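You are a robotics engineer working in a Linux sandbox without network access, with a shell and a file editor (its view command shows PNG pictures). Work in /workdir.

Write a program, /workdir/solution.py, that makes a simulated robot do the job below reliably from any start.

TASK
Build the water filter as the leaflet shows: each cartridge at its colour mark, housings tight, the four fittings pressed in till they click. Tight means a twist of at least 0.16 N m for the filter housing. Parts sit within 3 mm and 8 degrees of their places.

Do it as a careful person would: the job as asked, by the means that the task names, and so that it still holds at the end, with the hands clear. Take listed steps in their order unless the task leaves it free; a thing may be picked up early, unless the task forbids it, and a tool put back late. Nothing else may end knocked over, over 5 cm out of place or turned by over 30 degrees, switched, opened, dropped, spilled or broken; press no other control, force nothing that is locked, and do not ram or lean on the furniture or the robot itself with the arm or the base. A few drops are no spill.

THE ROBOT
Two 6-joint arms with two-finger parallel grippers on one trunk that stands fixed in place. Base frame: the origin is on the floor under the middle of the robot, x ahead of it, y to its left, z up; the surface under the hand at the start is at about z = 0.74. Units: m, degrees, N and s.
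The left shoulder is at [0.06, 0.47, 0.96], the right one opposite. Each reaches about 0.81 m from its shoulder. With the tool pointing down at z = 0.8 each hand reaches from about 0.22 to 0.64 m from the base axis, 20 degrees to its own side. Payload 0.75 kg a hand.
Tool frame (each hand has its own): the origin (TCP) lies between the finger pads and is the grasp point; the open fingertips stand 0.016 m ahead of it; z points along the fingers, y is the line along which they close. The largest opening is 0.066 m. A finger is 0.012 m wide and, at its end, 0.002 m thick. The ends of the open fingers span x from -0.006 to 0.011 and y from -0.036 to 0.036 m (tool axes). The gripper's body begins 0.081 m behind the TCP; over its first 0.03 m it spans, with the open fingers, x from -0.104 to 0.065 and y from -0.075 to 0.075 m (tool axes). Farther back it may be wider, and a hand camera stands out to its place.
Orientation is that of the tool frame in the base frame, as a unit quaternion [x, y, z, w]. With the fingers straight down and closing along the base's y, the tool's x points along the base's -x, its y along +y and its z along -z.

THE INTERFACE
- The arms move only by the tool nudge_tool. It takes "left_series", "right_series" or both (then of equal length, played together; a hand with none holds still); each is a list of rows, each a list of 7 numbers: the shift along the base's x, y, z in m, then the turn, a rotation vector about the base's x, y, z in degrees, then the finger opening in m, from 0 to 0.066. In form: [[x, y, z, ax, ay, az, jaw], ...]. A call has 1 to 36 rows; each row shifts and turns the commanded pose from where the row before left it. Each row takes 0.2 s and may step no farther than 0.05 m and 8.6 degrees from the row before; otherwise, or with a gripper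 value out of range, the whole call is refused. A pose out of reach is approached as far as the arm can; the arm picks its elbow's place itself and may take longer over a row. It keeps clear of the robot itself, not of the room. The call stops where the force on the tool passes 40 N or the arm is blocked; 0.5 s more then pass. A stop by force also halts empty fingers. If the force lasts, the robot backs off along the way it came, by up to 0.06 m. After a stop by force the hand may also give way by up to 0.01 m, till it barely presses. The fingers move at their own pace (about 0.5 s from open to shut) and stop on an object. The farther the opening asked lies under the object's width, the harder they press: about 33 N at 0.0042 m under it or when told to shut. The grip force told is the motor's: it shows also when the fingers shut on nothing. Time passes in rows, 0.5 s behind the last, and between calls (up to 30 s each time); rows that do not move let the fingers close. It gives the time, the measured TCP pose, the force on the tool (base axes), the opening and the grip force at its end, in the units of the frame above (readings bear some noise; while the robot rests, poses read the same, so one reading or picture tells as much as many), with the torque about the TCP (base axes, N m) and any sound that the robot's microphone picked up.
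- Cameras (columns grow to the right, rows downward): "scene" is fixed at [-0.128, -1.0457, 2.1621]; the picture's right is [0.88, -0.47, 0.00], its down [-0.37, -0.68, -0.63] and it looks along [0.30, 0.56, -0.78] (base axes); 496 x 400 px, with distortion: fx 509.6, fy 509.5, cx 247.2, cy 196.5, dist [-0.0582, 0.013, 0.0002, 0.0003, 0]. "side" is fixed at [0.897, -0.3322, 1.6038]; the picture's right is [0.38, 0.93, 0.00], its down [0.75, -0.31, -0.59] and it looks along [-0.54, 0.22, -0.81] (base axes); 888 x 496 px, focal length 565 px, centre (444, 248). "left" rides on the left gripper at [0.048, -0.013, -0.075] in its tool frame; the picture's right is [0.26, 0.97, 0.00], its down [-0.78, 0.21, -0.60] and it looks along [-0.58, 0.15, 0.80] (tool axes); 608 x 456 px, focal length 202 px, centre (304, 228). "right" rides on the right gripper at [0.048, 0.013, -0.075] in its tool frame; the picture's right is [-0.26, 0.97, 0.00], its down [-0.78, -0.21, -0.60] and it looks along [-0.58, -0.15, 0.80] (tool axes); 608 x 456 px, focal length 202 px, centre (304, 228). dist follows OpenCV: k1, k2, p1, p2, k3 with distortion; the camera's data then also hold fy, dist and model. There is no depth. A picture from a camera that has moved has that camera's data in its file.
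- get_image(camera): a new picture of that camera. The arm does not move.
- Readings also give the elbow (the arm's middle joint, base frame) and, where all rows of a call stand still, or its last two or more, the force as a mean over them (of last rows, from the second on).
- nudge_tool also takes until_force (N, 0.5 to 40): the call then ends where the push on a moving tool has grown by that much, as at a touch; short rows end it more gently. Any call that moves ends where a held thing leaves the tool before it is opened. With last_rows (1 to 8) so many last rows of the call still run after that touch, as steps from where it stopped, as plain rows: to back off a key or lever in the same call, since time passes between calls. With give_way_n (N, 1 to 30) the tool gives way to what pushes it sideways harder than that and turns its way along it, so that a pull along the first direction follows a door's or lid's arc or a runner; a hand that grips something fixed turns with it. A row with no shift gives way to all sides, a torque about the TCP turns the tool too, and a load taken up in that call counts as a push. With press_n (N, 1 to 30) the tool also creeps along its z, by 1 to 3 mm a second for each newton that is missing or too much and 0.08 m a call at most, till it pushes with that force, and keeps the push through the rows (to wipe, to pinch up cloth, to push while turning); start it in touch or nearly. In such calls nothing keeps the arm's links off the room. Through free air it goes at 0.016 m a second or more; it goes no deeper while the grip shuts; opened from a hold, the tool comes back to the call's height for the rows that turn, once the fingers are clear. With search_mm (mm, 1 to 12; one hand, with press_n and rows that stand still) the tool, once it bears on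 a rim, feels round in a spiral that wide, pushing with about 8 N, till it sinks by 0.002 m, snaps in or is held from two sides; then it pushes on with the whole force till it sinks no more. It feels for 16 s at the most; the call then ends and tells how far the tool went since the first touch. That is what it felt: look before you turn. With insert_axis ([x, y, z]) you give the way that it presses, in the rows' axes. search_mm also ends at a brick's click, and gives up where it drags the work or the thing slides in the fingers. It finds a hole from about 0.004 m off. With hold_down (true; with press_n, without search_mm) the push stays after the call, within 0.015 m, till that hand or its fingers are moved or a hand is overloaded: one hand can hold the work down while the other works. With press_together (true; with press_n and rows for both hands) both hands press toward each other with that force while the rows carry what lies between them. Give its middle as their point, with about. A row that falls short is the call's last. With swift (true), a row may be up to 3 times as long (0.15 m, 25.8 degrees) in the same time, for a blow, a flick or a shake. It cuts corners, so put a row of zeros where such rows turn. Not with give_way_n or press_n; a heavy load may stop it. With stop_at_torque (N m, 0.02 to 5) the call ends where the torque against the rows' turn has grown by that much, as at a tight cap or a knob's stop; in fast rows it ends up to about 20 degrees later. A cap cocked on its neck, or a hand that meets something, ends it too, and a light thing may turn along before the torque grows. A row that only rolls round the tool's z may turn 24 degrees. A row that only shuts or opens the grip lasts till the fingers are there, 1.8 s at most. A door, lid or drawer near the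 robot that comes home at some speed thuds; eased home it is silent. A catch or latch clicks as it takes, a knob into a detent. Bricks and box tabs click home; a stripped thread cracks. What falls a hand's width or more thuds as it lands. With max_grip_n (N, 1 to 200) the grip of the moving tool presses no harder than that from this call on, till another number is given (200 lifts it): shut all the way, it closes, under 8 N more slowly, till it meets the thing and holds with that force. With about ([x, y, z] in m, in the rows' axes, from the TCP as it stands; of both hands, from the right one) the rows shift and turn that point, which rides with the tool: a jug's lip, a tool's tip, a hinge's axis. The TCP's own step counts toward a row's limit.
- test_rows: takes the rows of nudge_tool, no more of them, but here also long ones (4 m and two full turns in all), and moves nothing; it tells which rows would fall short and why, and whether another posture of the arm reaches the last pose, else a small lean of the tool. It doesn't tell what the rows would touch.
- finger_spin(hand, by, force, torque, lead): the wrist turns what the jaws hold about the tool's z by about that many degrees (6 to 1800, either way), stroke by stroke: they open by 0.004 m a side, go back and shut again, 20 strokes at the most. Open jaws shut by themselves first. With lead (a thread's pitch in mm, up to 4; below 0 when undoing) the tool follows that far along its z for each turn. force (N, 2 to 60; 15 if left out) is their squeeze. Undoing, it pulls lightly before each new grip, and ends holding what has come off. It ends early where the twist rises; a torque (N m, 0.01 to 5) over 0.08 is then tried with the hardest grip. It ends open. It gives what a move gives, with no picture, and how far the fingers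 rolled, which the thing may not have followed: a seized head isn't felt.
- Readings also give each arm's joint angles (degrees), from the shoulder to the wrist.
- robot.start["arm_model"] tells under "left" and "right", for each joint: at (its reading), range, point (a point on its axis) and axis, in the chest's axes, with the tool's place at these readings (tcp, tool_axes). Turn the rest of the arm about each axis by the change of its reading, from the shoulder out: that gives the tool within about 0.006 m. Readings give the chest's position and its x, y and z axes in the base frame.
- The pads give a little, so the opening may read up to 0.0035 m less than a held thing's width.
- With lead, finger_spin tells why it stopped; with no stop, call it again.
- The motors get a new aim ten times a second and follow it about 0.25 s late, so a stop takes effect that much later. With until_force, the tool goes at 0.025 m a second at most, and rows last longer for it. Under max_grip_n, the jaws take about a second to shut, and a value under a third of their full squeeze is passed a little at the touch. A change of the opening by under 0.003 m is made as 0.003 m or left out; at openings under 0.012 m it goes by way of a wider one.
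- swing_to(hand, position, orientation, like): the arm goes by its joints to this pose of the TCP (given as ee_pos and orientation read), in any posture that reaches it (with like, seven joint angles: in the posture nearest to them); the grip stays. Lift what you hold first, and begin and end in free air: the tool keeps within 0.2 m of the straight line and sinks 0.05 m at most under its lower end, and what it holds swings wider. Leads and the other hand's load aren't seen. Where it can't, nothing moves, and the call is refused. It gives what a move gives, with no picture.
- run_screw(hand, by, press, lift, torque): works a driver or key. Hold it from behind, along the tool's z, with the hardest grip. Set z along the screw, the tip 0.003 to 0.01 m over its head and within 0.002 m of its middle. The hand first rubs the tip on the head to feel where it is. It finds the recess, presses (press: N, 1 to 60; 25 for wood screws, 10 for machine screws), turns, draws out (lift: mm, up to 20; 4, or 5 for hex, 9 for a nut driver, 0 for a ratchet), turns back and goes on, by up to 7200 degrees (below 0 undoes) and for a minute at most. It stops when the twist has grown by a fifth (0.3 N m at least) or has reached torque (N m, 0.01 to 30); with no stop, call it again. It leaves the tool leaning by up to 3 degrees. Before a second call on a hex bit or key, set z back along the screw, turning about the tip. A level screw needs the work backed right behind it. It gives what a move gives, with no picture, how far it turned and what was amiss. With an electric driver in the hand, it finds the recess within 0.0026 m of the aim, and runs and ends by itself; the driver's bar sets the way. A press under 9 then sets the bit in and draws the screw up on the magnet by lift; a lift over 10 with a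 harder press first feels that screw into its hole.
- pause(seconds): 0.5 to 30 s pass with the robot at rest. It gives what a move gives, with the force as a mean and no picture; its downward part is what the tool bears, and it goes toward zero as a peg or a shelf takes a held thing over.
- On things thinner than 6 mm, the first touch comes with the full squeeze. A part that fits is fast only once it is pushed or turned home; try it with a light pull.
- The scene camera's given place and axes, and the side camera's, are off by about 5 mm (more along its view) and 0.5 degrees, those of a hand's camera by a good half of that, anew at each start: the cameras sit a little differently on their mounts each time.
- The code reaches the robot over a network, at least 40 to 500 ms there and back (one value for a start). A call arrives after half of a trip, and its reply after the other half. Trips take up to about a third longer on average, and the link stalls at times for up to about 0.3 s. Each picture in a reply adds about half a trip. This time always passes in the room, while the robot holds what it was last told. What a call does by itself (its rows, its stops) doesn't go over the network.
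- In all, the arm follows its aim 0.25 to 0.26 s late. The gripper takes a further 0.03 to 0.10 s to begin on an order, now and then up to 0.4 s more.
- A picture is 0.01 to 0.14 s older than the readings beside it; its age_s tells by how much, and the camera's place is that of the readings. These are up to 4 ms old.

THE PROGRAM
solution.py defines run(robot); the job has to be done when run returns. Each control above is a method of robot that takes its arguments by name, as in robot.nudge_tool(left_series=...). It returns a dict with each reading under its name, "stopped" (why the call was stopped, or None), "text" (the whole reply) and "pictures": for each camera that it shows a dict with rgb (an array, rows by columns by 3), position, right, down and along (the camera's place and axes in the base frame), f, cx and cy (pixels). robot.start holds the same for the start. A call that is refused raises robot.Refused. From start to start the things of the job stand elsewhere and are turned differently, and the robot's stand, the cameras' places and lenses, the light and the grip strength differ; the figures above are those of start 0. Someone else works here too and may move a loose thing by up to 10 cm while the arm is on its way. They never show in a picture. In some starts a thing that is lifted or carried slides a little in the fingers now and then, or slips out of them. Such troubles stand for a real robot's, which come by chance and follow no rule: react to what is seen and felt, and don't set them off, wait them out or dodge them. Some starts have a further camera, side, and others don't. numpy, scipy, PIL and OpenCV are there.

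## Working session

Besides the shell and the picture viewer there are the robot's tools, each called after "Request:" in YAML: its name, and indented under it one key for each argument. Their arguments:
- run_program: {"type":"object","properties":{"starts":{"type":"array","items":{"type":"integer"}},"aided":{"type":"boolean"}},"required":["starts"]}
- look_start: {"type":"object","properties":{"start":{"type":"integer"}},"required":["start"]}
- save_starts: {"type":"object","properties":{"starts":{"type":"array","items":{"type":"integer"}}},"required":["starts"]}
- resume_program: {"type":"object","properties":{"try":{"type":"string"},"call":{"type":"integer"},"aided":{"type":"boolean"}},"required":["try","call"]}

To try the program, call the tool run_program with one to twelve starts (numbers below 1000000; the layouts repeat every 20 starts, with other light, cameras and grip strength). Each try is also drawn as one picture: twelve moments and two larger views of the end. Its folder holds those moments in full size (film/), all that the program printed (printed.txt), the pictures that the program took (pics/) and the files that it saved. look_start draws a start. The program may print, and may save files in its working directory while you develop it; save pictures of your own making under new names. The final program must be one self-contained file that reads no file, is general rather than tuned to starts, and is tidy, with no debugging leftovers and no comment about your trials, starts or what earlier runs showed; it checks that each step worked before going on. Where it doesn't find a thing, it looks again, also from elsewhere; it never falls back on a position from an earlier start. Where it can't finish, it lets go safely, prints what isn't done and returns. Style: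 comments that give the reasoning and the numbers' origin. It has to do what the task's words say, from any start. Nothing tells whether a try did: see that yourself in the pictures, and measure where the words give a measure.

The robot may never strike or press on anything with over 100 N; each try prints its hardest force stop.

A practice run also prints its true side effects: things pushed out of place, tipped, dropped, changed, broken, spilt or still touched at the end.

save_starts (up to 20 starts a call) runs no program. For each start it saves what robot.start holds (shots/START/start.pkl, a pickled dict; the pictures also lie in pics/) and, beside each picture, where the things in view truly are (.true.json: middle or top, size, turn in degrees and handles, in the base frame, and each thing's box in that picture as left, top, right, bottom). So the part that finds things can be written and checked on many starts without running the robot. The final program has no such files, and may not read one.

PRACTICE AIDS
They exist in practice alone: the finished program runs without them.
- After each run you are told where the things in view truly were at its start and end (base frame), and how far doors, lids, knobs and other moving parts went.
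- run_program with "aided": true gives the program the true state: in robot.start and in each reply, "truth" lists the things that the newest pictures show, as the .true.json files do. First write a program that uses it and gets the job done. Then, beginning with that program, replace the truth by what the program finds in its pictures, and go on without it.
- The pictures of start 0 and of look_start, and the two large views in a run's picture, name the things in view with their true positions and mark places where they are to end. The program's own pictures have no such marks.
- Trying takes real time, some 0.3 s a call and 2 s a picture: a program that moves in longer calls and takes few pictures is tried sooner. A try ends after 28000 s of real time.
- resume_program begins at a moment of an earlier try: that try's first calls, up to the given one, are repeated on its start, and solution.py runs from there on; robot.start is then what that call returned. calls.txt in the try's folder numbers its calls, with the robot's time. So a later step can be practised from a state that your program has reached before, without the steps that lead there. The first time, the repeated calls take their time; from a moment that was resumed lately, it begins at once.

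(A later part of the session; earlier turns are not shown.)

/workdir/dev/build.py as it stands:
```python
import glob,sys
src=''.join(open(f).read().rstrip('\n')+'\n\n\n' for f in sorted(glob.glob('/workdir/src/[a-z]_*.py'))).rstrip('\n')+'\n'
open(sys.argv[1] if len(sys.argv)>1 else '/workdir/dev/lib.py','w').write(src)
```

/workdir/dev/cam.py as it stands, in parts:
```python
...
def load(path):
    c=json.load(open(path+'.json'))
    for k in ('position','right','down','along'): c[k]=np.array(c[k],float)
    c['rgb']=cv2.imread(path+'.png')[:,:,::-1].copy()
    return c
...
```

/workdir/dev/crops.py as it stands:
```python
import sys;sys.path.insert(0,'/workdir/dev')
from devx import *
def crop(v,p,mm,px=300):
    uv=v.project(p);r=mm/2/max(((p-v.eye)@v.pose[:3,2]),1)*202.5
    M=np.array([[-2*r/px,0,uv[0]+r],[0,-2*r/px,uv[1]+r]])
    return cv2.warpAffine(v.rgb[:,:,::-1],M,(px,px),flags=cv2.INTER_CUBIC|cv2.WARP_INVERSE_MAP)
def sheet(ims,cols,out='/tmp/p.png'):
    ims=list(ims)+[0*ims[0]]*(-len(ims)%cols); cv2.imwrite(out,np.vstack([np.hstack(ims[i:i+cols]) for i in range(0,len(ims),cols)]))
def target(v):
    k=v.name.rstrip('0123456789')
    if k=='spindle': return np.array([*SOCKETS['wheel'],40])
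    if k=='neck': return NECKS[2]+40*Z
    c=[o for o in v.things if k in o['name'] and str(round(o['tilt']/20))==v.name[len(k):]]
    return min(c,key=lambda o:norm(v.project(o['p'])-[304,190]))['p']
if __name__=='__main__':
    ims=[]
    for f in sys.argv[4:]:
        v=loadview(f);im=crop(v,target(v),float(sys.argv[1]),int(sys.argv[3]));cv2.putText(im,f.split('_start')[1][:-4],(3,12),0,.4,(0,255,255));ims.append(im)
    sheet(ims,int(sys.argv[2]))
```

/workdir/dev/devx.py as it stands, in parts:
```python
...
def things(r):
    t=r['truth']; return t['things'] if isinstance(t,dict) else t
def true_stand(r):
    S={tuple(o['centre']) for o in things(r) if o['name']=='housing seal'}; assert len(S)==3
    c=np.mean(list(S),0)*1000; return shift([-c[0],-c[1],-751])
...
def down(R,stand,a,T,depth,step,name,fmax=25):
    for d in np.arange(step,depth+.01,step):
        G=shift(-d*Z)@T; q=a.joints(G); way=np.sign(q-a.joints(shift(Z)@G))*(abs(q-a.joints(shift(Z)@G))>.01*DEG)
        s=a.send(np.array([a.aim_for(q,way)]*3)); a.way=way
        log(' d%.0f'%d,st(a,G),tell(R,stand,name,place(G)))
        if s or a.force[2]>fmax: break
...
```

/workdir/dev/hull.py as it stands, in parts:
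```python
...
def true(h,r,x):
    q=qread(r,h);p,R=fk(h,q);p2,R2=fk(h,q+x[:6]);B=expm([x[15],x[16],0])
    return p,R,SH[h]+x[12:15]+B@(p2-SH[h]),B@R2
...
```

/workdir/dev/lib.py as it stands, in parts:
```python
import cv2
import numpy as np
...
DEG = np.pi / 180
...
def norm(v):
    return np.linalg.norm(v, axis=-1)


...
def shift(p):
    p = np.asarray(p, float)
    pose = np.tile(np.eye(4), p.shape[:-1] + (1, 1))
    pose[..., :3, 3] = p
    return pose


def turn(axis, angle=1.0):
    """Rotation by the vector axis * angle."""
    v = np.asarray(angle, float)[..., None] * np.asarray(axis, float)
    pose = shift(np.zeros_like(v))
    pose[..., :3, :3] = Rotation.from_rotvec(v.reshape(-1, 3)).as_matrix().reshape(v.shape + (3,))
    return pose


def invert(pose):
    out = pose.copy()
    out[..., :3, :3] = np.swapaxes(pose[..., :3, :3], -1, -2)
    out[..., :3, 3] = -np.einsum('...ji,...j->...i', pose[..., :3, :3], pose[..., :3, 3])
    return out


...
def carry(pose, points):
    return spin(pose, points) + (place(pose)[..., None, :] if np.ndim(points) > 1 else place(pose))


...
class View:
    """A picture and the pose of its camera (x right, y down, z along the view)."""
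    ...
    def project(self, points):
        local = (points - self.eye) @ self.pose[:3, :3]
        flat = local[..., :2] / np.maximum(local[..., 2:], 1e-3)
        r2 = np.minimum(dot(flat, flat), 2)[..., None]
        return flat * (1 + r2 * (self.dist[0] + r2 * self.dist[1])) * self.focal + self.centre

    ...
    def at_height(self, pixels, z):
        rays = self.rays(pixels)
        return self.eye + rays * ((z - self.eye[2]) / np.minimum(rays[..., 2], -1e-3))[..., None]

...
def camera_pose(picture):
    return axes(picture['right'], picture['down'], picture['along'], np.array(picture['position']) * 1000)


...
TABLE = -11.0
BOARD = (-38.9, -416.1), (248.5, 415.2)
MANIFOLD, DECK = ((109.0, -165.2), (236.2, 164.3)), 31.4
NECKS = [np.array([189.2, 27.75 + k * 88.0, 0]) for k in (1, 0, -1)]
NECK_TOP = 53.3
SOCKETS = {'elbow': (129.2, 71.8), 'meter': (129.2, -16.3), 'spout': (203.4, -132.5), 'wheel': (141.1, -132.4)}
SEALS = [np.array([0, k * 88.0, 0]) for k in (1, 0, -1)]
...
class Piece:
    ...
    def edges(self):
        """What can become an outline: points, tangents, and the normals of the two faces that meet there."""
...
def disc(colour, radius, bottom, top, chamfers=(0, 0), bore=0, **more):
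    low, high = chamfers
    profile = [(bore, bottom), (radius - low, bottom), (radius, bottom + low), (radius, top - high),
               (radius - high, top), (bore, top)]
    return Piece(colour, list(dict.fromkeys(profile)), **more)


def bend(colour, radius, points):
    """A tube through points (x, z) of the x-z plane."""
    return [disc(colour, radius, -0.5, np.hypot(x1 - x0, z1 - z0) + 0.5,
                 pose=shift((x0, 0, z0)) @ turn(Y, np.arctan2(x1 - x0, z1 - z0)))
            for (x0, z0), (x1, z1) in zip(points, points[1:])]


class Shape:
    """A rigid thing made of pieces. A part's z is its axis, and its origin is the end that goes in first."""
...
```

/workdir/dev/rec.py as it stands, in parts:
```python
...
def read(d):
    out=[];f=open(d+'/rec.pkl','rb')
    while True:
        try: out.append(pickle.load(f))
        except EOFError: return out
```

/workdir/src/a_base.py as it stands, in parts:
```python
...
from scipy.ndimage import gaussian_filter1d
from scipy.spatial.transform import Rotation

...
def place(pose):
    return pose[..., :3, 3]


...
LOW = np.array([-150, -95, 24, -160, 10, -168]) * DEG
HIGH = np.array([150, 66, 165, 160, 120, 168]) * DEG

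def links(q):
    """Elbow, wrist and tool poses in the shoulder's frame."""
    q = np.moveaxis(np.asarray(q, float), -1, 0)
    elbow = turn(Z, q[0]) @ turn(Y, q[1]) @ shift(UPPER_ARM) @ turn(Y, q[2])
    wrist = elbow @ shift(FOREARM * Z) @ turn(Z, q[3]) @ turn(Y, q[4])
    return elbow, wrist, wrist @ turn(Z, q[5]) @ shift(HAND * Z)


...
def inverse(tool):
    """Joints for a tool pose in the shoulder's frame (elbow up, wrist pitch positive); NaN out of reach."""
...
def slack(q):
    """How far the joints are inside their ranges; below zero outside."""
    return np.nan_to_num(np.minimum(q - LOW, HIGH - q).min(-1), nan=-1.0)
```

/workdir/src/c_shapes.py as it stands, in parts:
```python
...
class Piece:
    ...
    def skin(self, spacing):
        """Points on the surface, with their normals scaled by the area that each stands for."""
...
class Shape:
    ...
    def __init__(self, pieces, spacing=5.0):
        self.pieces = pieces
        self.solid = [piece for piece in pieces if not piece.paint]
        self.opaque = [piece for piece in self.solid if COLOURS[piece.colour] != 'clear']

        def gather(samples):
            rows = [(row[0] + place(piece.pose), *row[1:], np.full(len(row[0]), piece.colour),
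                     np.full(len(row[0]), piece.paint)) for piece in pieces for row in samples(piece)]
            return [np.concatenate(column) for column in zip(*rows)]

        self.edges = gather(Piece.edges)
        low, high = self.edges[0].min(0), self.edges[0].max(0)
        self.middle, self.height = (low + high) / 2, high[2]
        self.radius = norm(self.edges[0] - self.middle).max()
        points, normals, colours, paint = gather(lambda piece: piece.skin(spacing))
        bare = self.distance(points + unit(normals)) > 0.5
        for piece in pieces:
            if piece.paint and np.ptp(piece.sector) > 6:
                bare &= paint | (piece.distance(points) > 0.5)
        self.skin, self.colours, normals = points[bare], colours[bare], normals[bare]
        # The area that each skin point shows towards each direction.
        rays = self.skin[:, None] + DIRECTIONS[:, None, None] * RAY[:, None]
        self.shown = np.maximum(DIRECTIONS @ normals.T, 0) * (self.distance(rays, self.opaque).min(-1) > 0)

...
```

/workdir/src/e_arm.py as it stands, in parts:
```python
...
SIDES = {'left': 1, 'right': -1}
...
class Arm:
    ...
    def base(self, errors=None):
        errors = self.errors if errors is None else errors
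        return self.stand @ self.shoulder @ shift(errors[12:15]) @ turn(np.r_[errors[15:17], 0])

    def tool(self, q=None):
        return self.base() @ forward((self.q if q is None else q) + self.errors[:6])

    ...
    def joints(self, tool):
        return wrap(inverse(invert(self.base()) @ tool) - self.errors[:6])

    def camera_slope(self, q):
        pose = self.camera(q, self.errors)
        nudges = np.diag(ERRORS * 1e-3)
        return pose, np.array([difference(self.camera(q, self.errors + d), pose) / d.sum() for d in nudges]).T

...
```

View /tmp/p.png

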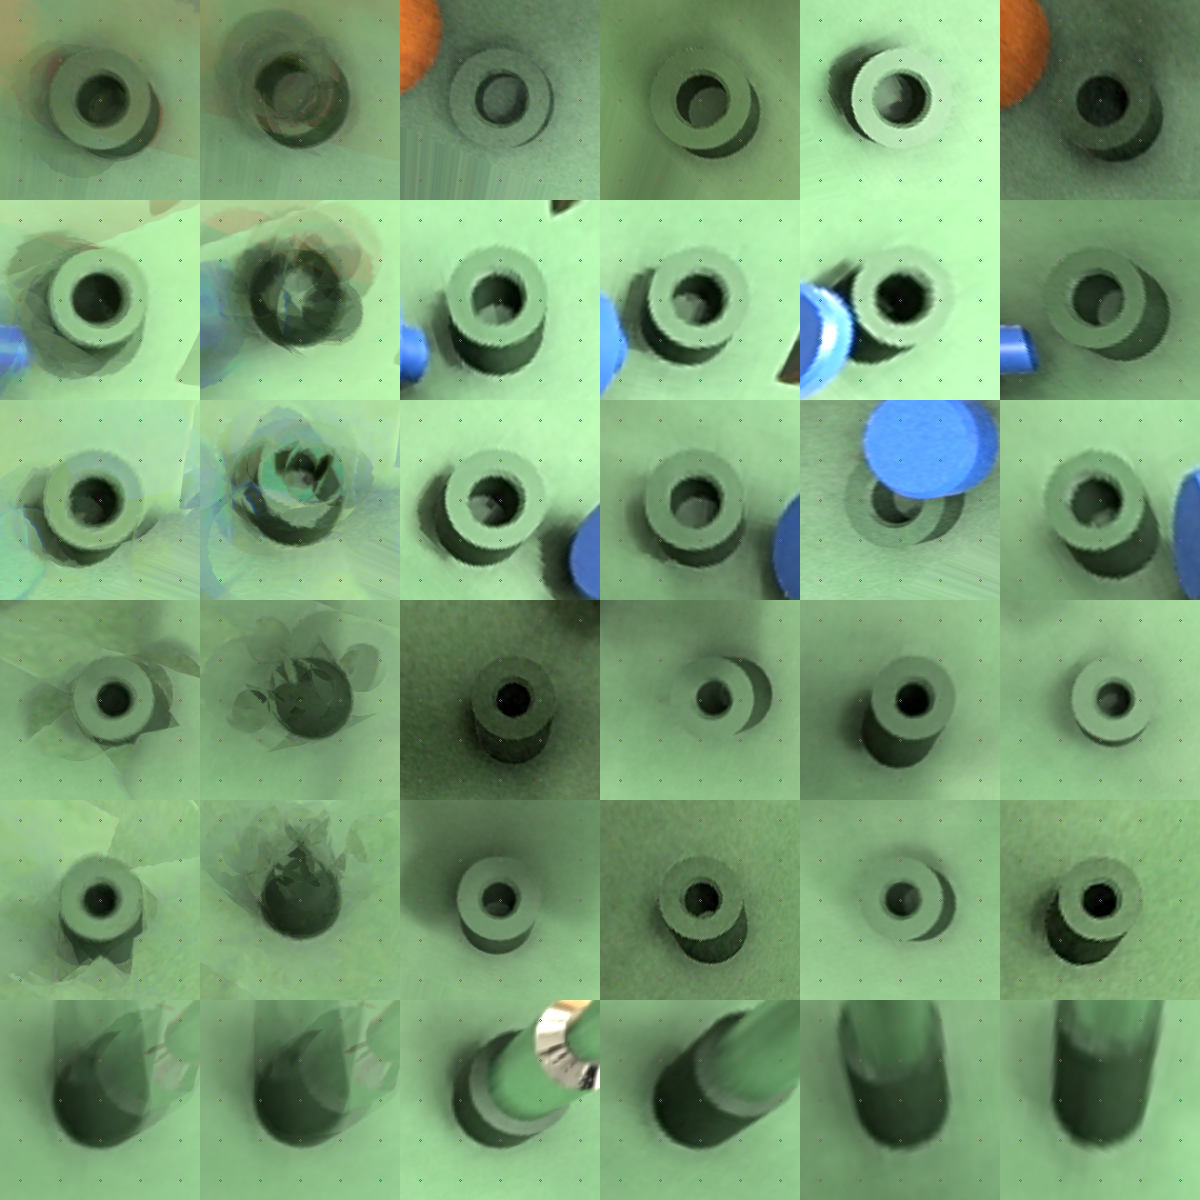

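```bash
cd /workdir; cat > dev/shots.py <<'E'
import sys;sys.path.insert(0,'/workdir/dev')
from crops import *
def shot(s):
    r=pickle.load(open(f'/workdir/shots/{s}/start.pkl','rb'))
    T=[o for f in glob.glob(f'/workdir/shots/{s}/pics/000_*.true.json') for o in (lambda j:j['things'] if isinstance(j,dict) else j)(json.load(open(f)))]
    T=list({(o['name'],tuple(o['centre'])):o for o in T}.values()); stand=true_stand({'truth':T})
    return r,stand,[dict(o,p=carry(stand,np.array(o['centre'])*1000)) for o in T]
E
python3 - <<'E'
import sys;sys.path.insert(0,'/workdir/dev')
from shots import *
ims=[]
for s in (0,1,3,5,8,13):
    r,stand,T=shot(s); p=r['pictures']['scene']; v=View(p,stand@camera_pose(p)); im=cv2.resize(p['rgb'][:,:,::-1],None,fx=1.6,fy=1.6)
    def poly(P,c): cv2.polylines(im,[np.round((v.project(np.array(P,float))+.5)*1.6).astype(int)],True,c)
    poly([(325,-235,-11),(325,185,-11),(460,185,250),(460,-235,250)],(255,0,255))
    poly(carry(stand,np.array([(170,-600,833),(170,600,833),(-150,600,833),(-150,-600,833.)])),(0,255,255))
    ims.append(im[60:560,100:700])
sheet(ims,3)
r,stand,T=shot(0); p=r['pictures']['side']; v=View(p,camera_pose(p)); print(v.at_height(np.array([[137,262],[718,76],[395,35],[190,185],[121,178.]]),833))
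E
```

```text
[[ 211.81 -600.01  833.  ]
 [ 177.9   606.77  833.  ]
 [-231.41    9.36  833.  ]
 [  69.03 -495.47  833.  ]
 [   2.47 -611.5   833.  ]]
```

View /tmp/p.png

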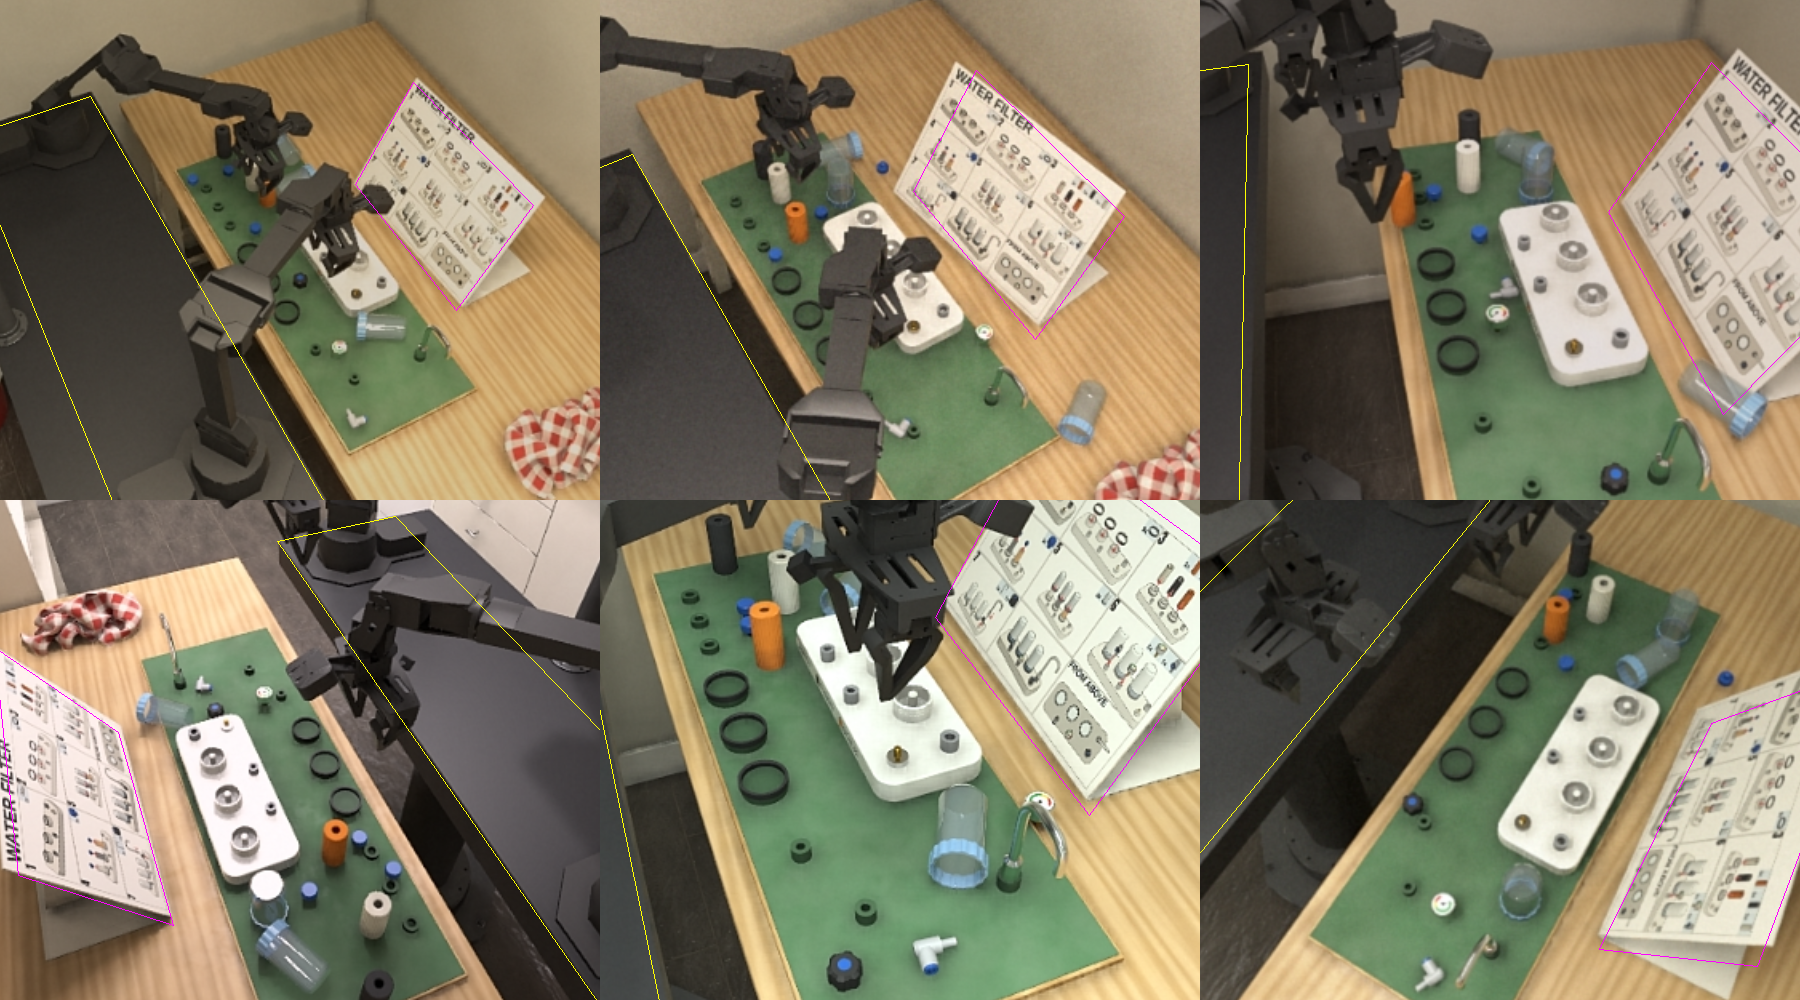

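```bash
cd /workdir
cat > src/d_parts.py <<'E'
# ----------------------------------------------------------------- the parts
OPEN = 66.0
# The hand as balls (x, y, z, radius) in the tool frame, from its outline in the other hand's pictures. A
# finger's y counts from its inner face. The bulky balls include some 5 mm to spare.
FINGER = np.array([(x, y, z, r) for z, y, r, xs in (
    (15, 1, 1, (-0.5, 4, 8.5)), (9, 2.3, 2.3, (-2.5, 3, 8)), (1, 4, 4, (-3, 2, 7)), (-9, 6.5, 6, (-5, 1, 7)),
    (-22, 10, 9, (-7, 6)), (-40, 14.5, 12.5, (-11, 10)), (-62, 18, 15, (-16, 10))) for x in xs])
PALM = np.array([(x, y, -97, 27) for x in (-10, 3) for y in (-58, -30, 0, 30, 58)]
                + [(-50, 0, -108, 36), (-80, 0, -108, 34), (0, 0, -140, 42), (0, 0, -195, 44)])
PAD = np.array([3.0, 0, 0])                                            # the pads' centre line passes here
TURNS = turn(Z, np.arange(24) * 15 * DEG)
SIDEWAYS, UPSIDE_DOWN = turn(Y, np.pi / 2), turn(Y, np.pi)


def hand_balls(tools, jaw, side=0):
    """Centres and radii of the balls for tool poses and jaw openings. The camera sits off to one side."""
    balls = np.vstack([FINGER, FINGER * [1, -1, 1, 1], PALM, (46, -13 * side, -83, 25)])
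    opening = np.r_[[0.5] * len(FINGER), [-0.5] * len(FINGER), [0] * (len(PALM) + 1)]
    centres = balls[:, :3] + np.multiply.outer(jaw, opening[:, None] * Y)
    return carry(tools, centres), balls[:, 3]


class Kind:
    """A kind of part: its shape, the poses it can be left in, and the ways to take it.

    A handle is (width, middle, half length, heights, depths, turns): the jaws close across an upright stretch
    of the part, at these heights and with the part's axis so far towards the fingertips. Grasps that differ
    only by the part's symmetry share a row of the table.
    """

    def __init__(self, name, shape, handles, rests, symmetry=TURNS, weight=0.0, holders=(), leans=range(-165, 181, 15)):
        self.name, self.shape, self.rests, self.symmetry, self.holders = name, shape, rests, symmetry, holders
        self.round = len(symmetry) > 1
        rows = []
        for width, middle, half, heights, depths, turns in handles:
            stretch = middle + np.linspace(-half, half, 41)[:, None] * Z
            for height, depth, lean, azimuth in product(heights, depths, leans, turns):
                grasp = shift((*middle[:2], height)) @ azimuth @ turn(Y, np.pi - lean * DEG) @ shift(-PAD - depth * Z)
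                x, _, z = carry(invert(grasp), stretch).T
                touch = (z < 15.5) & (z > -14) & (x < 10) & (x > np.minimum(-2 - (15 - z) / 3, -2).clip(-7))
                length = touch.mean() * 2 * half
                if length > min(7, half):
                    lever = norm(stretch[touch].mean(0) - shape.middle)
                    back = np.clip(22 - carry(invert(grasp), shape.skin)[:, 2].min(), 35, 75)
                    rows.append((grasp, width, back, (10 / length) ** 2 + weight * (lever / 20) ** 2))
        grasps, width, back, cost = map(np.array, zip(*rows))
        jaw = np.minimum(width + 16, OPEN)
        fits = np.ones(len(grasps), bool)
        for share, opening, room in ((0, width, -0.7), (0, jaw, 3), (0.25, jaw, 3), (0.5, jaw, 3), (0.75, jaw, 3)):
            centres, radii = hand_balls(grasps @ shift(-share * back[:, None] * Z), opening)
            fits &= (shape.distance(centres) - radii).min(1) > room
        self.grasps = symmetry @ grasps[fits, None]
        self.width, self.jaw, self.back, self.cost = width[fits], jaw[fits], back[fits], cost[fits]


def cartridge(colour):
    ends = np.concatenate([TURNS, shift(84 * Z) @ UPSIDE_DOWN @ TURNS])
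    return Kind(colour + ' cartridge', Shape([disc(colour, 19, 0, 84, (1.5, 1.5), 6.2)], 8),
                [(38, (0, 0, 42), 40, (42, 54, 66), (0,), TURNS[:1])], [(TURNS[0], 0), (SIDEWAYS, None)], ends, 0.6)


# Sizes are from the outlines in close pictures. A rest comes with the cost of leaving the part so, or None.
PLUG_HOLDERS = [(0, 190, 10.4), (0, 255.5, 10.4), (0, 321, 10.4)]
FITTING_HOLDERS = [(10, -195.5, 16), (45, -290, 16)]
SPOUT_HOLDER = (190, -305, 16)
PORT = shift(31 * Z) @ SIDEWAYS
CARTRIDGES = [cartridge(colour) for colour in ('white', 'black', 'orange')]
SEAL = Kind('seal', Shape([disc('black', 28, 0, 8, bore=24)]),
            [(4, (0, 26, 4), 4, (7.5,), (12,), TURNS[:1])], [(TURNS[0], 0)], leans=(-45, -30, -15, 0, 15, 30, 45))
PLUG = Kind('plug', Shape([disc('blue', 5.8, 0, 13, (1.2, 0)), disc('blue', 13, 12, 24, (0, 1.5))], 4),
            [(26, (0, 0, 17.3), 5.3, (17.3,), (3, 10), TURNS[:1])],
            [(TURNS[0], 4), (UPSIDE_DOWN, 0), (SIDEWAYS, 3), (turn(Y, 56 * DEG), None)], holders=PLUG_HOLDERS)
HOUSING = Kind('housing', Shape([disc('collar', 28, 0, 16, bore=26), disc('clear', 26, 16, 98, (0, 4))], 8),
               [(52, (0, 0, 55), 39, (36, 48, 60, 72, 82), (0,), TURNS[:1])],
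               [(TURNS[0], 0), (UPSIDE_DOWN, None), (turn(Y, 91.3 * DEG), 8)], weight=0.6)
ELBOW = Kind('elbow', Shape([disc('grey', 3.8, 0, 17, (1, 0)), disc('grey', 8, 16, 41, (0, 2.3)),
                             disc('grey', 8, 0, 22, (0, 1.3), pose=PORT), disc('blue', 6, 21, 25, pose=PORT)], 3.5),
             [(16, (0, 0, 27.5), 11.5, (26, 32), (3, 11), TURNS), (33, (8.5, 0, 31), 6, (31,), (3, 10, 13), TURNS[6::12])],
             [(SIDEWAYS @ TURNS[6], 0), (SIDEWAYS @ TURNS[18], 0), (TURNS[0], None)], TURNS[:1], holders=FITTING_HOLDERS)
METER = Kind('meter', Shape([disc('brass', 3.8, 0, 17, (1.2, 0)), disc('chrome', 6, 16, 22), disc('chrome', 15, 21, 34),
                             disc('chrome', 16, 33.5, 36, (0, 1)), disc('white', 14.2, 36, 36.1)], 3.5),
             [(32, (0, 0, 28.5), 7.5, (29,), (3, 10), TURNS)],
             [(TURNS[0], 10), (UPSIDE_DOWN, 0)] + [(turn(Y, 86 * DEG) @ roll, 4) for roll in TURNS[::3]], TURNS[:1],
             holders=FITTING_HOLDERS)
WHEEL = Kind('handwheel', Shape([disc('black', 15, 0, 20, (0, 3.3)), disc('blue', 6, 20, 20.1)], 4),
             [(30, (0, 0, 8.5), 8.5, (10,), (3, 10), TURNS[:1])], [(TURNS[0], 0), (UPSIDE_DOWN, 0), (SIDEWAYS, 4)])
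SPOUT = Kind('spout', Shape([disc('chrome', 5.3, 0, 17, (1, 0)), disc('chrome', 9, 16, 42, (0, 4))] + bend('chrome', 5, [
    (0, 38), (0, 118), (3, 130), (11, 138), (22, 141), (43, 141), (54, 138), (62, 130), (65, 118), (65, 105)]), 6),
    [(18, (0, 0, 26), 10, (28,), (3,), TURNS), (10, (0, 0, 80), 38, (62, 85), (3,), TURNS)],
    [(TURNS[0], None), (SIDEWAYS @ TURNS[6], None), (SIDEWAYS @ TURNS[18], None)], TURNS[:1], holders=[SPOUT_HOLDER])


class Thing:
    def __init__(self, shape, pose):
        self.shape, self.pose = shape, pose

    @property
    def middle(self):
        return carry(self.pose, self.shape.middle)


class Part(Thing):
    def __init__(self, kind, pose):
        super().__init__(kind.shape, pose)
        self.kind, self.fitted = kind, False


def fixtures():
    def standing(at, *pieces):
        return Thing(Shape(pieces, 20), shift((*at[:2], 0)))
    return ([standing(at, disc('grey', 23, DECK, NECK_TOP, bore=19.8), disc('grey', 5.8, DECK, 58)) for at in NECKS]
            + [standing(SOCKETS[name], disc('grey', radius, DECK, 47.5))
               for name, radius in (('elbow', 9.1), ('meter', 9.1), ('spout', 10.5))]
            + [standing(SOCKETS['wheel'], disc('grey', 12, DECK, 40), disc('brass', 4, 39, 53))]
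            + [standing(at, disc('board', 26, 0, 10)) for at in SEALS]
            + [standing(at, disc('board', 12.5 if at in PLUG_HOLDERS else 11, 0, at[2]))
               for at in PLUG_HOLDERS + FITTING_HOLDERS + [SPOUT_HOLDER]])


def slab(points, corners, radius, top):
    """A lower bound of the distance from a block with round corners."""
    low, high = np.array(corners)
    x, y = (np.abs(points[..., k] - (low[k] + high[k]) / 2) - (high[k] - low[k]) / 2 + radius for k in (0, 1))
    side = np.hypot(np.maximum(x, 0), np.maximum(y, 0)) + np.minimum(np.maximum(x, y), 0) - radius
    return np.maximum(side, points[..., 2] - top)


class World:
    """Everything that a hand or a part can run into, in the work frame."""

    def __init__(self, stand):
        self.stand, self.fixtures, self.parts = stand, fixtures(), []

    def ground(self, points):
        """Table, board, manifold, the robot's own bench, and the leaflet that leans back behind the manifold."""
        x, y, z = np.moveaxis(points, -1, 0)
        bench = np.maximum(x - self.stand[0, 3] - 195, z - self.stand[2, 3] - 835)
        leaflet = np.maximum(np.maximum((315 - x) * 0.89 + z * 0.46, np.abs(y + 22) - 220), z - 290)
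        return np.min([z - TABLE, slab(points, BOARD, 0, 0), slab(points, MANIFOLD, 24.5, DECK), bench, leaflet], axis=0)

    def distance(self, points, radii=0.0, without=(), limit=20.0, ground=0.0):
        """How far balls are from everything, up to the limit. The ground counts as so much farther off."""
        radii = np.broadcast_to(radii, points.shape[:-1]).ravel()
        flat = points.reshape(-1, 3)
        gap = np.minimum(self.ground(flat) - radii + ground, limit)
        low = np.nonzero(flat[:, 2] - radii < 200 + limit)[0]
        x, y = flat[low, 0], flat[low, 1]
        reach = radii[low] + limit
        for thing in self.fixtures + self.parts:
            if thing not in without:
                middle = thing.middle
                near = low[(x - middle[0]) ** 2 + (y - middle[1]) ** 2 < (reach + thing.shape.radius) ** 2]
                near = near[flat[near, 2] - radii[near] < middle[2] + thing.shape.radius + limit]
                if len(near):
                    gap[near] = np.minimum(gap[near], thing.shape.distance(carry(invert(thing.pose), flat[near])) - radii[near])
        return gap.reshape(points.shape[:-1])
E
sed -i '/^OPEN = 66.0$/d' src/e_arm.py
sed -i 's/^import cv2$/from itertools import product\n\nimport cv2/' src/a_base.py
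python3 dev/build.py; cd dev; time python3 -c "
from lib import *
for k in CARTRIDGES[:1]+[SEAL,PLUG,HOUSING,ELBOW,METER,WHEEL,SPOUT]: print(k.name,k.grasps.shape,len(k.shape.skin),len(k.shape.edges[0]),np.unique(k.width,return_counts=True),k.cost.min().round(2),k.cost.max().round(2))
"
```

```text
white cartridge (68, 48, 4, 4) 346 2846 (array([38]), array([68])) 0.1 1.35Traceback (most recent call last):
  File "<string>", line 3, in <module>
    for k in CARTRIDGES[:1]+[SEAL,PLUG,HOUSING,ELBOW,METER,WHEEL,SPOUT]: print(k.name,k.grasps.shape,len(k.shape.skin),len(k.shape.edges[0]),np.unique(k.width,return_counts=True),k.cost.min().round(2),k.cost.max().round(2))
                                                                                                                                                                                   ~~~~~~~~~~^^
    return umr_minimum(a, axis, None, out, keepdims, initial, where)
ValueError: zero-size array to reduction operation minimum which has no identity

real	0m1.698s
user	0m1.741s
sys	0m0.152s
```

```bash
cd /workdir; python3 - <<'E'
s=open('src/d_parts.py').read()
a=s.index('class Kind:'); b=s.index('def cartridge(')
s=s[:a]+'''class Kind:
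    """A kind of part: its shape, the poses it can rest in, and a table of the ways to take it.

    Grasps are tool poses in the part's frame; those that differ only by the part's symmetry share a row.
    """

    def __init__(self, name, shape, rests, symmetry=TURNS, holders=()):
        self.name, self.shape, self.rests, self.symmetry, self.holders = name, shape, rests, symmetry, holders
        self.rows = []

    def add(self, rows):
        """Rows are (grasp, width, opening, way back till the fingers are clear, cost)."""
        self.rows += rows
        grasps, self.width, self.jaw, self.back, self.cost = map(np.array, zip(*self.rows))
        self.grasps = self.symmetry @ grasps[:, None]
        return self

    def handle(self, width, middle, half, heights, depths, turns=TURNS[:1], weight=0.0):
        """Adds grasps across an upright stretch: at these heights, so far towards the fingertips, at any lean.

        A short line of contact costs more, and so does a heavy part's lever: either lets it pivot in the pads.
        """
        stretch, jaw = middle + np.linspace(-half, half, 41)[:, None] * Z, min(width + 16, OPEN)
        rows = []
        for height, depth, lean, azimuth in product(heights, depths, TURNS[:, 0, :2], turns):
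            grasp = (shift((*middle[:2], height)) @ azimuth @ turn(Y, np.arctan2(*lean)) @ shift(-PAD - depth * Z))
            x, _, z = carry(invert(grasp), stretch).T
            touch = (z < 15.5) & (z > -14) & (x < 10) & (x > np.maximum(-2 - (15 - z) / 3, -7))
            length = touch.mean() * 2 * half
            if length > min(7, half):
                lever = norm(stretch[touch].mean(0) - self.shape.middle)
                back = np.clip(22 - carry(invert(grasp), self.shape.skin)[:, 2].min(), 35, 75)
                rows.append((grasp, width, jaw, back, (10 / length) ** 2 + weight * (lever / 20) ** 2))
        grasps, _, _, back, _ = map(np.array, zip(*rows))
        fits = np.ones(len(rows), bool)
        for share, opening, room in ((0, width, -0.7), (0, jaw, 3), (0.25, jaw, 3), (0.5, jaw, 3), (0.75, jaw, 3)):
            centres, radii = hand_balls(grasps @ shift(-share * back[:, None] * Z), opening)
            fits &= (self.shape.distance(centres) - radii).min(1) > room
        return self.add([row for row, good in zip(rows, fits) if good])


def wall_grasp(lean, side, dip=4.5):
    """A seal is pinched by the top of its wall, so that its lower half can go over a neck."""
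    grasp = turn(Y, np.pi - lean * DEG)
    tips = carry(grasp, np.array([(-1.5, 0, 16), (4, 0, 16), (9.5, 0, 16)]))
    lowest = tips[1] if lean == 0 else tips[tips[:, 2].argmin()]
    return shift((0, 26 * side, 8 - dip) - lowest) @ grasp, 4, 16, 35, 0


'''+s[s.index('def cartridge('):]
a=s.index('def cartridge('); b=s.index('class Thing:')
s=s[:a]+'''# Sizes are from the outlines in close pictures. A rest comes with the cost of leaving the part so, or None.
PLUG_HOLDERS = [(0, 190, 10.4), (0, 255.5, 10.4), (0, 321, 10.4)]
FITTING_HOLDERS = [(10, -195.5, 16), (45, -290, 16)]
SPOUT_HOLDER = (190, -305, 16)
UPRIGHT, PORT = TURNS[0], shift(31 * Z) @ SIDEWAYS

SEAL = Kind('seal', Shape([disc('black', 28, 0, 8, bore=24)]), [(UPRIGHT, 0)])
SEAL.add([wall_grasp(lean, side) for lean in range(-60, 61, 15) for side in (1, -1)])

CARTRIDGES = [Kind(colour + ' cartridge', Shape([disc(colour, 19, 0, 84, (1.5, 1.5), 6.2)], 8),
                   [(UPRIGHT, 0), (SIDEWAYS, None)], np.concatenate([TURNS, shift(84 * Z) @ UPSIDE_DOWN @ TURNS])
                   ).handle(38, (0, 0, 42), 40, (42, 54, 66), (0,), weight=0.6) for colour in ('white', 'black', 'orange')]

PLUG = Kind('plug', Shape([disc('blue', 5.8, 0, 13, (1.2, 0)), disc('blue', 13, 12, 24, (0, 1.5))], 4),
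            [(UPRIGHT, 4), (UPSIDE_DOWN, 0), (SIDEWAYS, 3), (turn(Y, 56 * DEG), None)], holders=PLUG_HOLDERS)
PLUG.handle(26, (0, 0, 17.3), 5.3, (17.3,), (3, 10))

HOUSING = Kind('housing', Shape([disc('collar', 28, 0, 16, bore=26), disc('clear', 26, 16, 98, (0, 4))], 8),
               [(UPRIGHT, 0), (UPSIDE_DOWN, None), (turn(Y, 91.3 * DEG), 8)])
HOUSING.handle(52, (0, 0, 55), 39, (36, 48, 60, 72, 82), (0,), weight=0.6)

ELBOW = Kind('elbow', Shape([disc('grey', 3.8, 0, 17, (1, 0)), disc('grey', 8, 16, 41, (0, 2.3)),
                             disc('grey', 8, 0, 22, (0, 1.3), pose=PORT), disc('blue', 6, 21, 25, pose=PORT)], 3.5),
             [(SIDEWAYS @ TURNS[6], 0), (SIDEWAYS @ TURNS[18], 0), (UPRIGHT, None)], TURNS[:1], FITTING_HOLDERS)
ELBOW.handle(16, (0, 0, 27.5), 11.5, (29,), (3, 11), TURNS)
ELBOW.handle(33, (8.5, 0, 31), 6, (31,), (3, 10, 13), TURNS[6::12])

METER = Kind('meter', Shape([disc('brass', 3.8, 0, 17, (1.2, 0)), disc('chrome', 6, 16, 22), disc('chrome', 15, 21, 34),
                             disc('chrome', 16, 33.5, 36, (0, 1)), disc('white', 14.2, 36, 36.1)], 3.5),
             [(UPRIGHT, 10), (UPSIDE_DOWN, 0)] + [(turn(Y, 86 * DEG) @ roll, 4) for roll in TURNS[::3]],
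             TURNS[:1], FITTING_HOLDERS)
METER.handle(32, (0, 0, 28.5), 7.5, (29,), (3, 10), TURNS)

WHEEL = Kind('handwheel', Shape([disc('black', 15, 0, 20, (0, 3.3)), disc('blue', 6, 20, 20.1)], 4),
             [(UPRIGHT, 0), (UPSIDE_DOWN, 0), (SIDEWAYS, 4)])
WHEEL.handle(30, (0, 0, 8.5), 8.5, (10,), (3, 10))

ARCH = [(0, 38), (0, 118), (3, 130), (11, 138), (22, 141), (43, 141), (54, 138), (62, 130), (65, 118), (65, 105)]
SPOUT = Kind('spout', Shape([disc('chrome', 5.3, 0, 17, (1, 0)), disc('chrome', 9, 16, 42, (0, 4))] + bend('chrome', 5, ARCH), 6),
             [(UPRIGHT, None), (SIDEWAYS @ TURNS[6], None), (SIDEWAYS @ TURNS[18], None)], TURNS[:1], [SPOUT_HOLDER])
SPOUT.handle(18, (0, 0, 26), 10, (28,), (3,), TURNS)
SPOUT.handle(10, (0, 0, 80), 38, (62, 85), (3,), TURNS, weight=0.2)


'''+s[b:]
s=s.replace("product(heights, depths, TURNS[:, 0, :2], turns)","product(heights, depths, range(0, 360, 15), turns)").replace("grasp = (shift((*middle[:2], height)) @ azimuth @ turn(Y, np.arctan2(*lean)) @ shift(-PAD - depth * Z))","grasp = shift((*middle[:2], height)) @ azimuth @ turn(Y, lean * DEG) @ shift(-PAD - depth * Z)")
open('src/d_parts.py','w').write(s)
E
python3 dev/build.py; cd dev; time python3 -c "
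from lib import *
for k in CARTRIDGES[:1]+[SEAL,PLUG,HOUSING,ELBOW,METER,WHEEL,SPOUT]: print(k.name,k.grasps.shape,len(k.shape.skin),len(k.shape.edges[0]),np.unique(k.width,return_counts=True),k.cost.min().round(2),k.cost.max().round(2))
"
```

```text
white cartridge (68, 48, 4, 4) 346 2846 (array([38]), array([68])) 0.1 1.35
seal (18, 24, 4, 4) 212 382 (array([4]), array([18])) 0 0
plug (48, 24, 4, 4) 221 449 (array([26]), array([48])) 0.89 0.89
housing (94, 24, 4, 4) 523 2110 (array([52]), array([94])) 0.11 2.2
elbow (240, 1, 4, 4) 320 1159 (array([16, 33]), array([ 96, 144])) 0.19 1.39
meter (1152, 1, 4, 4) 398 842 (array([32]), array([1152])) 0.44 0.65
handwheel (48, 24, 4, 4) 266 415 (array([30]), array([48])) 0.35 0.65
spout (976, 1, 4, 4) 414 4116 (array([10, 18]), array([586, 390])) 0.25 0.99
real	0m1.573s
user	0m1.607s
sys	0m0.160s
```

```bash
cd /workdir; cat > src/f_plan.py <<'E'
# ------------------------------------------------------------------ planning
class Trouble(Exception):
    """A step did not work."""


class Spot:
    """A pose for a part. It goes there straight down from lift above; the last depth of that is a fit."""

    def __init__(self, pose, lift=25.0, depth=0.0, cost=0.0):
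        self.pose, self.lift, self.depth, self.cost = pose, lift, depth, cost


def hand_cost(world, arm, tools, jaw, back, lift, without):
    """What speaks against tool poses that are also backed off along the fingers and lifted; inf if one cannot be."""
    shape = tools.shape[:-2]
    tools, jaw, back = tools.reshape(-1, 4, 4), np.broadcast_to(jaw, shape).ravel(), np.broadcast_to(back, shape).ravel()
    cost = np.full(len(tools), np.inf)
    left = np.nonzero(tools[:, 2, 2] < 0.1)[0]
    if len(left):
        left = left[slack(arm.joints(tools[left])) > 0]
    if len(left):
        retreat = shift(-back[left, None] * Z)
        q = arm.joints(np.stack([tools[left], tools[left] @ retreat, shift(lift * Z) @ tools[left]]))
        room, swing = slack(q).min(0), np.nan_to_num(np.abs(q - q[0])).max((0, 2))
        cost[left] = np.where((room > 0) & (swing < 45 * DEG), (6 / (np.maximum(room, 0) / DEG + 4)) ** 2 + swing ** 2, np.inf)
        cost[left] += 0.5 * (1 + tools[left, 2, 2]) + 0.05 * q[0, :, 5] ** 2
    for share in (0, 0.3, 0.65, 1):
        left = np.nonzero(np.isfinite(cost))[0]
        if len(left):
            gap = arm.clearance(world, tools[left] @ shift(-share * back[left, None] * Z), jaw[left], without, 10)
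            cost[left] += np.where(gap > 1, (1 if share == 0 else 0.3) * (5 / (np.maximum(gap, 1) + 1)) ** 2, np.inf)
    return cost.reshape(shape)


def grasp_costs(world, arm, part, spot):
    kind = part.kind
    tools = spot.pose @ kind.grasps
    return kind.cost[:, None] / 2 + hand_cost(world, arm, tools, kind.jaw[:, None], kind.back[:, None], spot.lift, [part])


def resting(world, shape, poses):
    """These poses, lowered till the shape touches the table, the board or the manifold."""
    points = carry(poses, shape.feet)
    floor = np.where(slab(points, MANIFOLD, 24.5, np.inf) < 0, DECK, np.where(slab(points, BOARD, 0, np.inf) < 0, 0, TABLE))
    return shift((floor - points[..., 2]).max(-1)[..., None] * Z) @ poses


def stopovers(world, part, rng):
    """Endless free places on the board where a part can be left, to be taken anew."""
    kind = part.kind
    rests = [rest for rest in kind.rests if rest[1] is not None]
    for _ in range(20000):
        yaw = turn(Z, rng.uniform(0, 2 * np.pi))
        if kind.holders and (not rests or rng.random() < 0.3):
            x, y, top = kind.holders[rng.integers(len(kind.holders))]
            spot = Spot(shift((x, y, 0)) @ yaw, top + 12, top, 2)
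            points = carry(spot.pose, kind.shape.skin)
            points = points[points[:, 2] > top + 10]
        else:
            attitude, cost = rests[rng.integers(len(rests))]
            at = rng.uniform(np.array(BOARD[0]) + 40, np.array(BOARD[1]) - 40)
            pose = resting(world, kind.shape, shift((*at, 0)) @ yaw @ attitude @ shift(-kind.shape.middle))
            spot, points = Spot(pose, cost=cost), carry(pose, kind.shape.skin)
            if slab(points, MANIFOLD, 24.5, np.inf).min() < 15 or slab(points, BOARD, 0, np.inf).max() > -15:
                continue
        if world.distance(points, without=[part], ground=50).min() > 8:
            yield spot


def route(world, arms, part, start, goal, known=()):
    """The cheapest chain of transfers to the goal, as a list of (arm, grasp row, spot).

    Stopovers are drawn till a chain is good enough; what counts as good grows with their number.
    """
    def table(spot):
        return np.concatenate([grasp_costs(world, arm, part, spot).min(1) for arm in arms])

    spots, draws = [start, goal], chain(known, stopovers(world, part, world.rng))
    tables = [table(start), table(goal)]
    if not np.isfinite(tables).any(1).all():
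        raise Trouble(f'no room to grasp the {part.kind.name}')
    hops = np.full((2, 2), (tables[0] + tables[1]).min())
    while True:
        total, before = dijkstra(hops + [3 + spot.cost for spot in spots], indices=0, return_predecessors=True)
        if total[1] - goal.cost < 11 + 0.35 * len(spots):
            break
        spot = next(draws, None)
        if spot is None or len(spots) > 250:
            raise Trouble(f'no way to carry the {part.kind.name} to its place')
        spots.append(spot)
        tables.append(table(spot))
        hops = np.pad(hops, (0, 1))
        hops[-1] = hops[:, -1] = (np.array(tables) + tables[-1]).min(1)
    steps, at = [], 1
    while at:
        arm, row = divmod(np.argmin(tables[before[at]] + tables[at]), len(part.kind.grasps))
        steps.insert(0, (arms[arm], row, spots[at]))
        at = before[at]
    world.last = total[1], len(spots)
    return steps


def way(world, arm, goal, part=None):
    """Joint positions that take the hand, with the part it holds, to the goal: up as far as needed, over, down."""
    raises = np.array([(0, -up, fold, 0, 0, 0) for up, fold in
                       ((0, 0), (5, 0), (10, 0), (10, 8), (17, 2), (20, 14), (27, 4), (36, 22), (45, 10))]) * DEG
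    best = None
    for first, last in sorted(product(raises, raises), key=lambda pair: -pair[0][1] - pair[1][1]):
        corners = [arm.q, np.clip(arm.q + first, LOW, HIGH), np.clip(goal + last, LOW, HIGH), goal]
        path = np.vstack([arm.q] + [np.linspace(a, b, int(np.abs(b - a) @ LEVERS / 22) + 2)[1:]
                                    for a, b in zip(corners, corners[1:])])
        tools = arm.tool(path)
        gap = arm.clearance(world, tools, arm.width if part else arm.jaw, [part], 22)
        if part:
            points = carry(tools @ invert(arm.tool()) @ part.pose, part.shape.skin[::3])
            gap = np.minimum(gap, world.distance(points, without=[part], limit=22).min(1))
        # Fast moves stray by some millimetres and cut corners, so the room asked for grows away from the ends.
        gone = np.r_[0, np.cumsum(np.abs(np.diff(path, axis=0)) @ LEVERS)]
        wanted = np.minimum(np.minimum(gap[0] + 0.15 * gone, gap[-1] + 0.15 * (gone[-1] - gone)) - 2, 20)
        lack = (wanted - gap).max()
        if best is None or lack < best[0]:
            best = lack, gap.min() - min(gap[0], gap[-1], 3), path[1:]
        if lack <= 0:
            break
    if best[1] < -1:
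        raise Trouble('no free way for the arm')
    return best[2], 1.0 if best[0] <= 0 else 0.4
E
python3 - <<'E'
s=open('/workdir/src/a_base.py').read()
s=s.replace("from itertools import product","from itertools import chain, product").replace("from scipy.spatial.transform","from scipy.sparse.csgraph import dijkstra\nfrom scipy.spatial.transform")
s=s.replace("\n\n\ndef links(q)","\n# About how far the hand moves per radian of each joint.\nLEVERS = np.array([600, 600, 450, 170, 220, 100])\n\n\ndef links(q)")
open('/workdir/src/a_base.py','w').write(s)
s=open('/workdir/src/c_shapes.py').read()
s=s.replace("        low, high = self.edges[0].min(0)","        self.feet = self.edges[0][ConvexHull(self.edges[0]).vertices]\n        low, high = self.edges[0].min(0)")
open('/workdir/src/c_shapes.py','w').write(s)
s=open('/workdir/src/a_base.py').read()
s=s.replace("from scipy.spatial.transform","from scipy.spatial import ConvexHull\nfrom scipy.spatial.transform")
open('/workdir/src/a_base.py','w').write(s)
s=open('/workdir/src/d_parts.py').read()
s=s.replace("self.stand, self.fixtures, self.parts = stand, fixtures(), []","self.stand, self.fixtures, self.parts, self.rng = stand, fixtures(), [], np.random.default_rng(0)")
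open('/workdir/src/d_parts.py','w').write(s)
s=open('/workdir/src/e_arm.py').read()
s=s.replace("    def camera_slope(self, q):",'''    def clearance(self, world, tools, jaw, without, limit):
        """The room round hand and forearm. A fingertip may come nearer to the ground than to other things."""
        centres, radii = hand_balls(tools, jaw, SIDES[self.name])
        elbow, wrist, _ = links(np.nan_to_num(inverse(invert(self.base()) @ tools)))
        forearm = place(wrist)[:, None] + np.array([0.2, 0.4, 0.6])[:, None] * place(elbow - wrist)[:, None]
        centres, radii = np.concatenate([centres, carry(self.base(), forearm)], 1), np.r_[radii, 45, 45, 45]
        low = world.ground(centres[:, radii < 3]) - radii[radii < 3]
        return np.where(low.min(1) > 0.7, world.distance(centres, radii, without, limit, ground=3).min(1), low.min(1))

    def camera_slope(self, q):''')
open('/workdir/src/e_arm.py','w').write(s)
E
cat > dev/truthworld.py <<'E'
"""A world from the practice truth (yaw and tilt only, so lying parts need the convention found here)."""
from devx import *
KINDS={'seal':SEAL,'white':CARTRIDGES[0],'carbon':CARTRIDGES[1],'orange':CARTRIDGES[2],'plug':PLUG,'filter housing':HOUSING,'elbow':ELBOW,'meter':METER,'handwheel':WHEEL,'spout':SPOUT}
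def kind_of(o): return next((k for n,k in KINDS.items() if n in o['name']),None)
def goals():
    G=[(SEAL,Spot(shift(n+DECK*Z),34,22)) for n in NECKS]+[(k,Spot(shift(n+DECK*Z),36,26)) for k,n in zip(CARTRIDGES,NECKS)]
    G+=[(PLUG,Spot(shift(n+(DECK+72)*Z),22,12)) for n in NECKS]+[(HOUSING,Spot(shift(n+39*Z),100,14)) for n in NECKS]
    G+=[(ELBOW,Spot(shift((*SOCKETS['elbow'],31.6))@TURNS[12],26,16)),(METER,Spot(shift((*SOCKETS['meter'],31.6)),26,16)),
        (WHEEL,Spot(shift((*SOCKETS['wheel'],40)),23,13)),(SPOUT,Spot(shift((*SOCKETS['spout'],31))@TURNS[18],26,16))]
    return G
E
python3 dev/build.py; cd dev; python3 - <<'E'
from devx import *
for k in ('cartridge','plug','housing','elbow','meter','spout'):
    for n,o,p in pickle.load(open(f'poses_{k}.pkl','rb')):
        if o['tilt'] not in (0,): print(k,o['tilt'],o['yaw'],'axis az %.0f'%(np.arctan2(p[1,2],p[0,2])/DEG),'x az %.0f'%(np.arctan2(p[1,0],p[0,0])/DEG),o['foot_top_z'])
E
```

```text
cartridge 90 0.0 axis az -91 x az -176 [0.735, 0.781]
plug 180 -7.0 axis az 121 x az 179 [0.74, 0.764]
plug 56 22.0 axis az 106 x az 109 [0.742, 0.781]
plug 56 -167.0 axis az -5 x az -5 [0.731, 0.77]
housing 91 -89.0 axis az -177 x az 89 [0.739, 0.818]
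housing 91 48.0 axis az -40 x az 60 [0.739, 0.818]
housing 91 -37.0 axis az -127 x az 134 [0.738, 0.819]
elbow 90 94.0 axis az -97 x az -7 [0.751, 0.767]
elbow 90 -171.0 axis az -10 x az 80 [0.751, 0.767]
elbow 90 11.0 axis az 174 x az -96 [0.751, 0.767]
meter 180 -171.0 axis az -173 x az 176 [0.74, 0.776]
spout 4 -90.0 axis az -90 x az -90 [0.746, 0.898]
spout 4 -90.0 axis az -90 x az -89 [0.746, 0.898]
spout 4 -90.0 axis az -88 x az -89 [0.746, 0.898]
```

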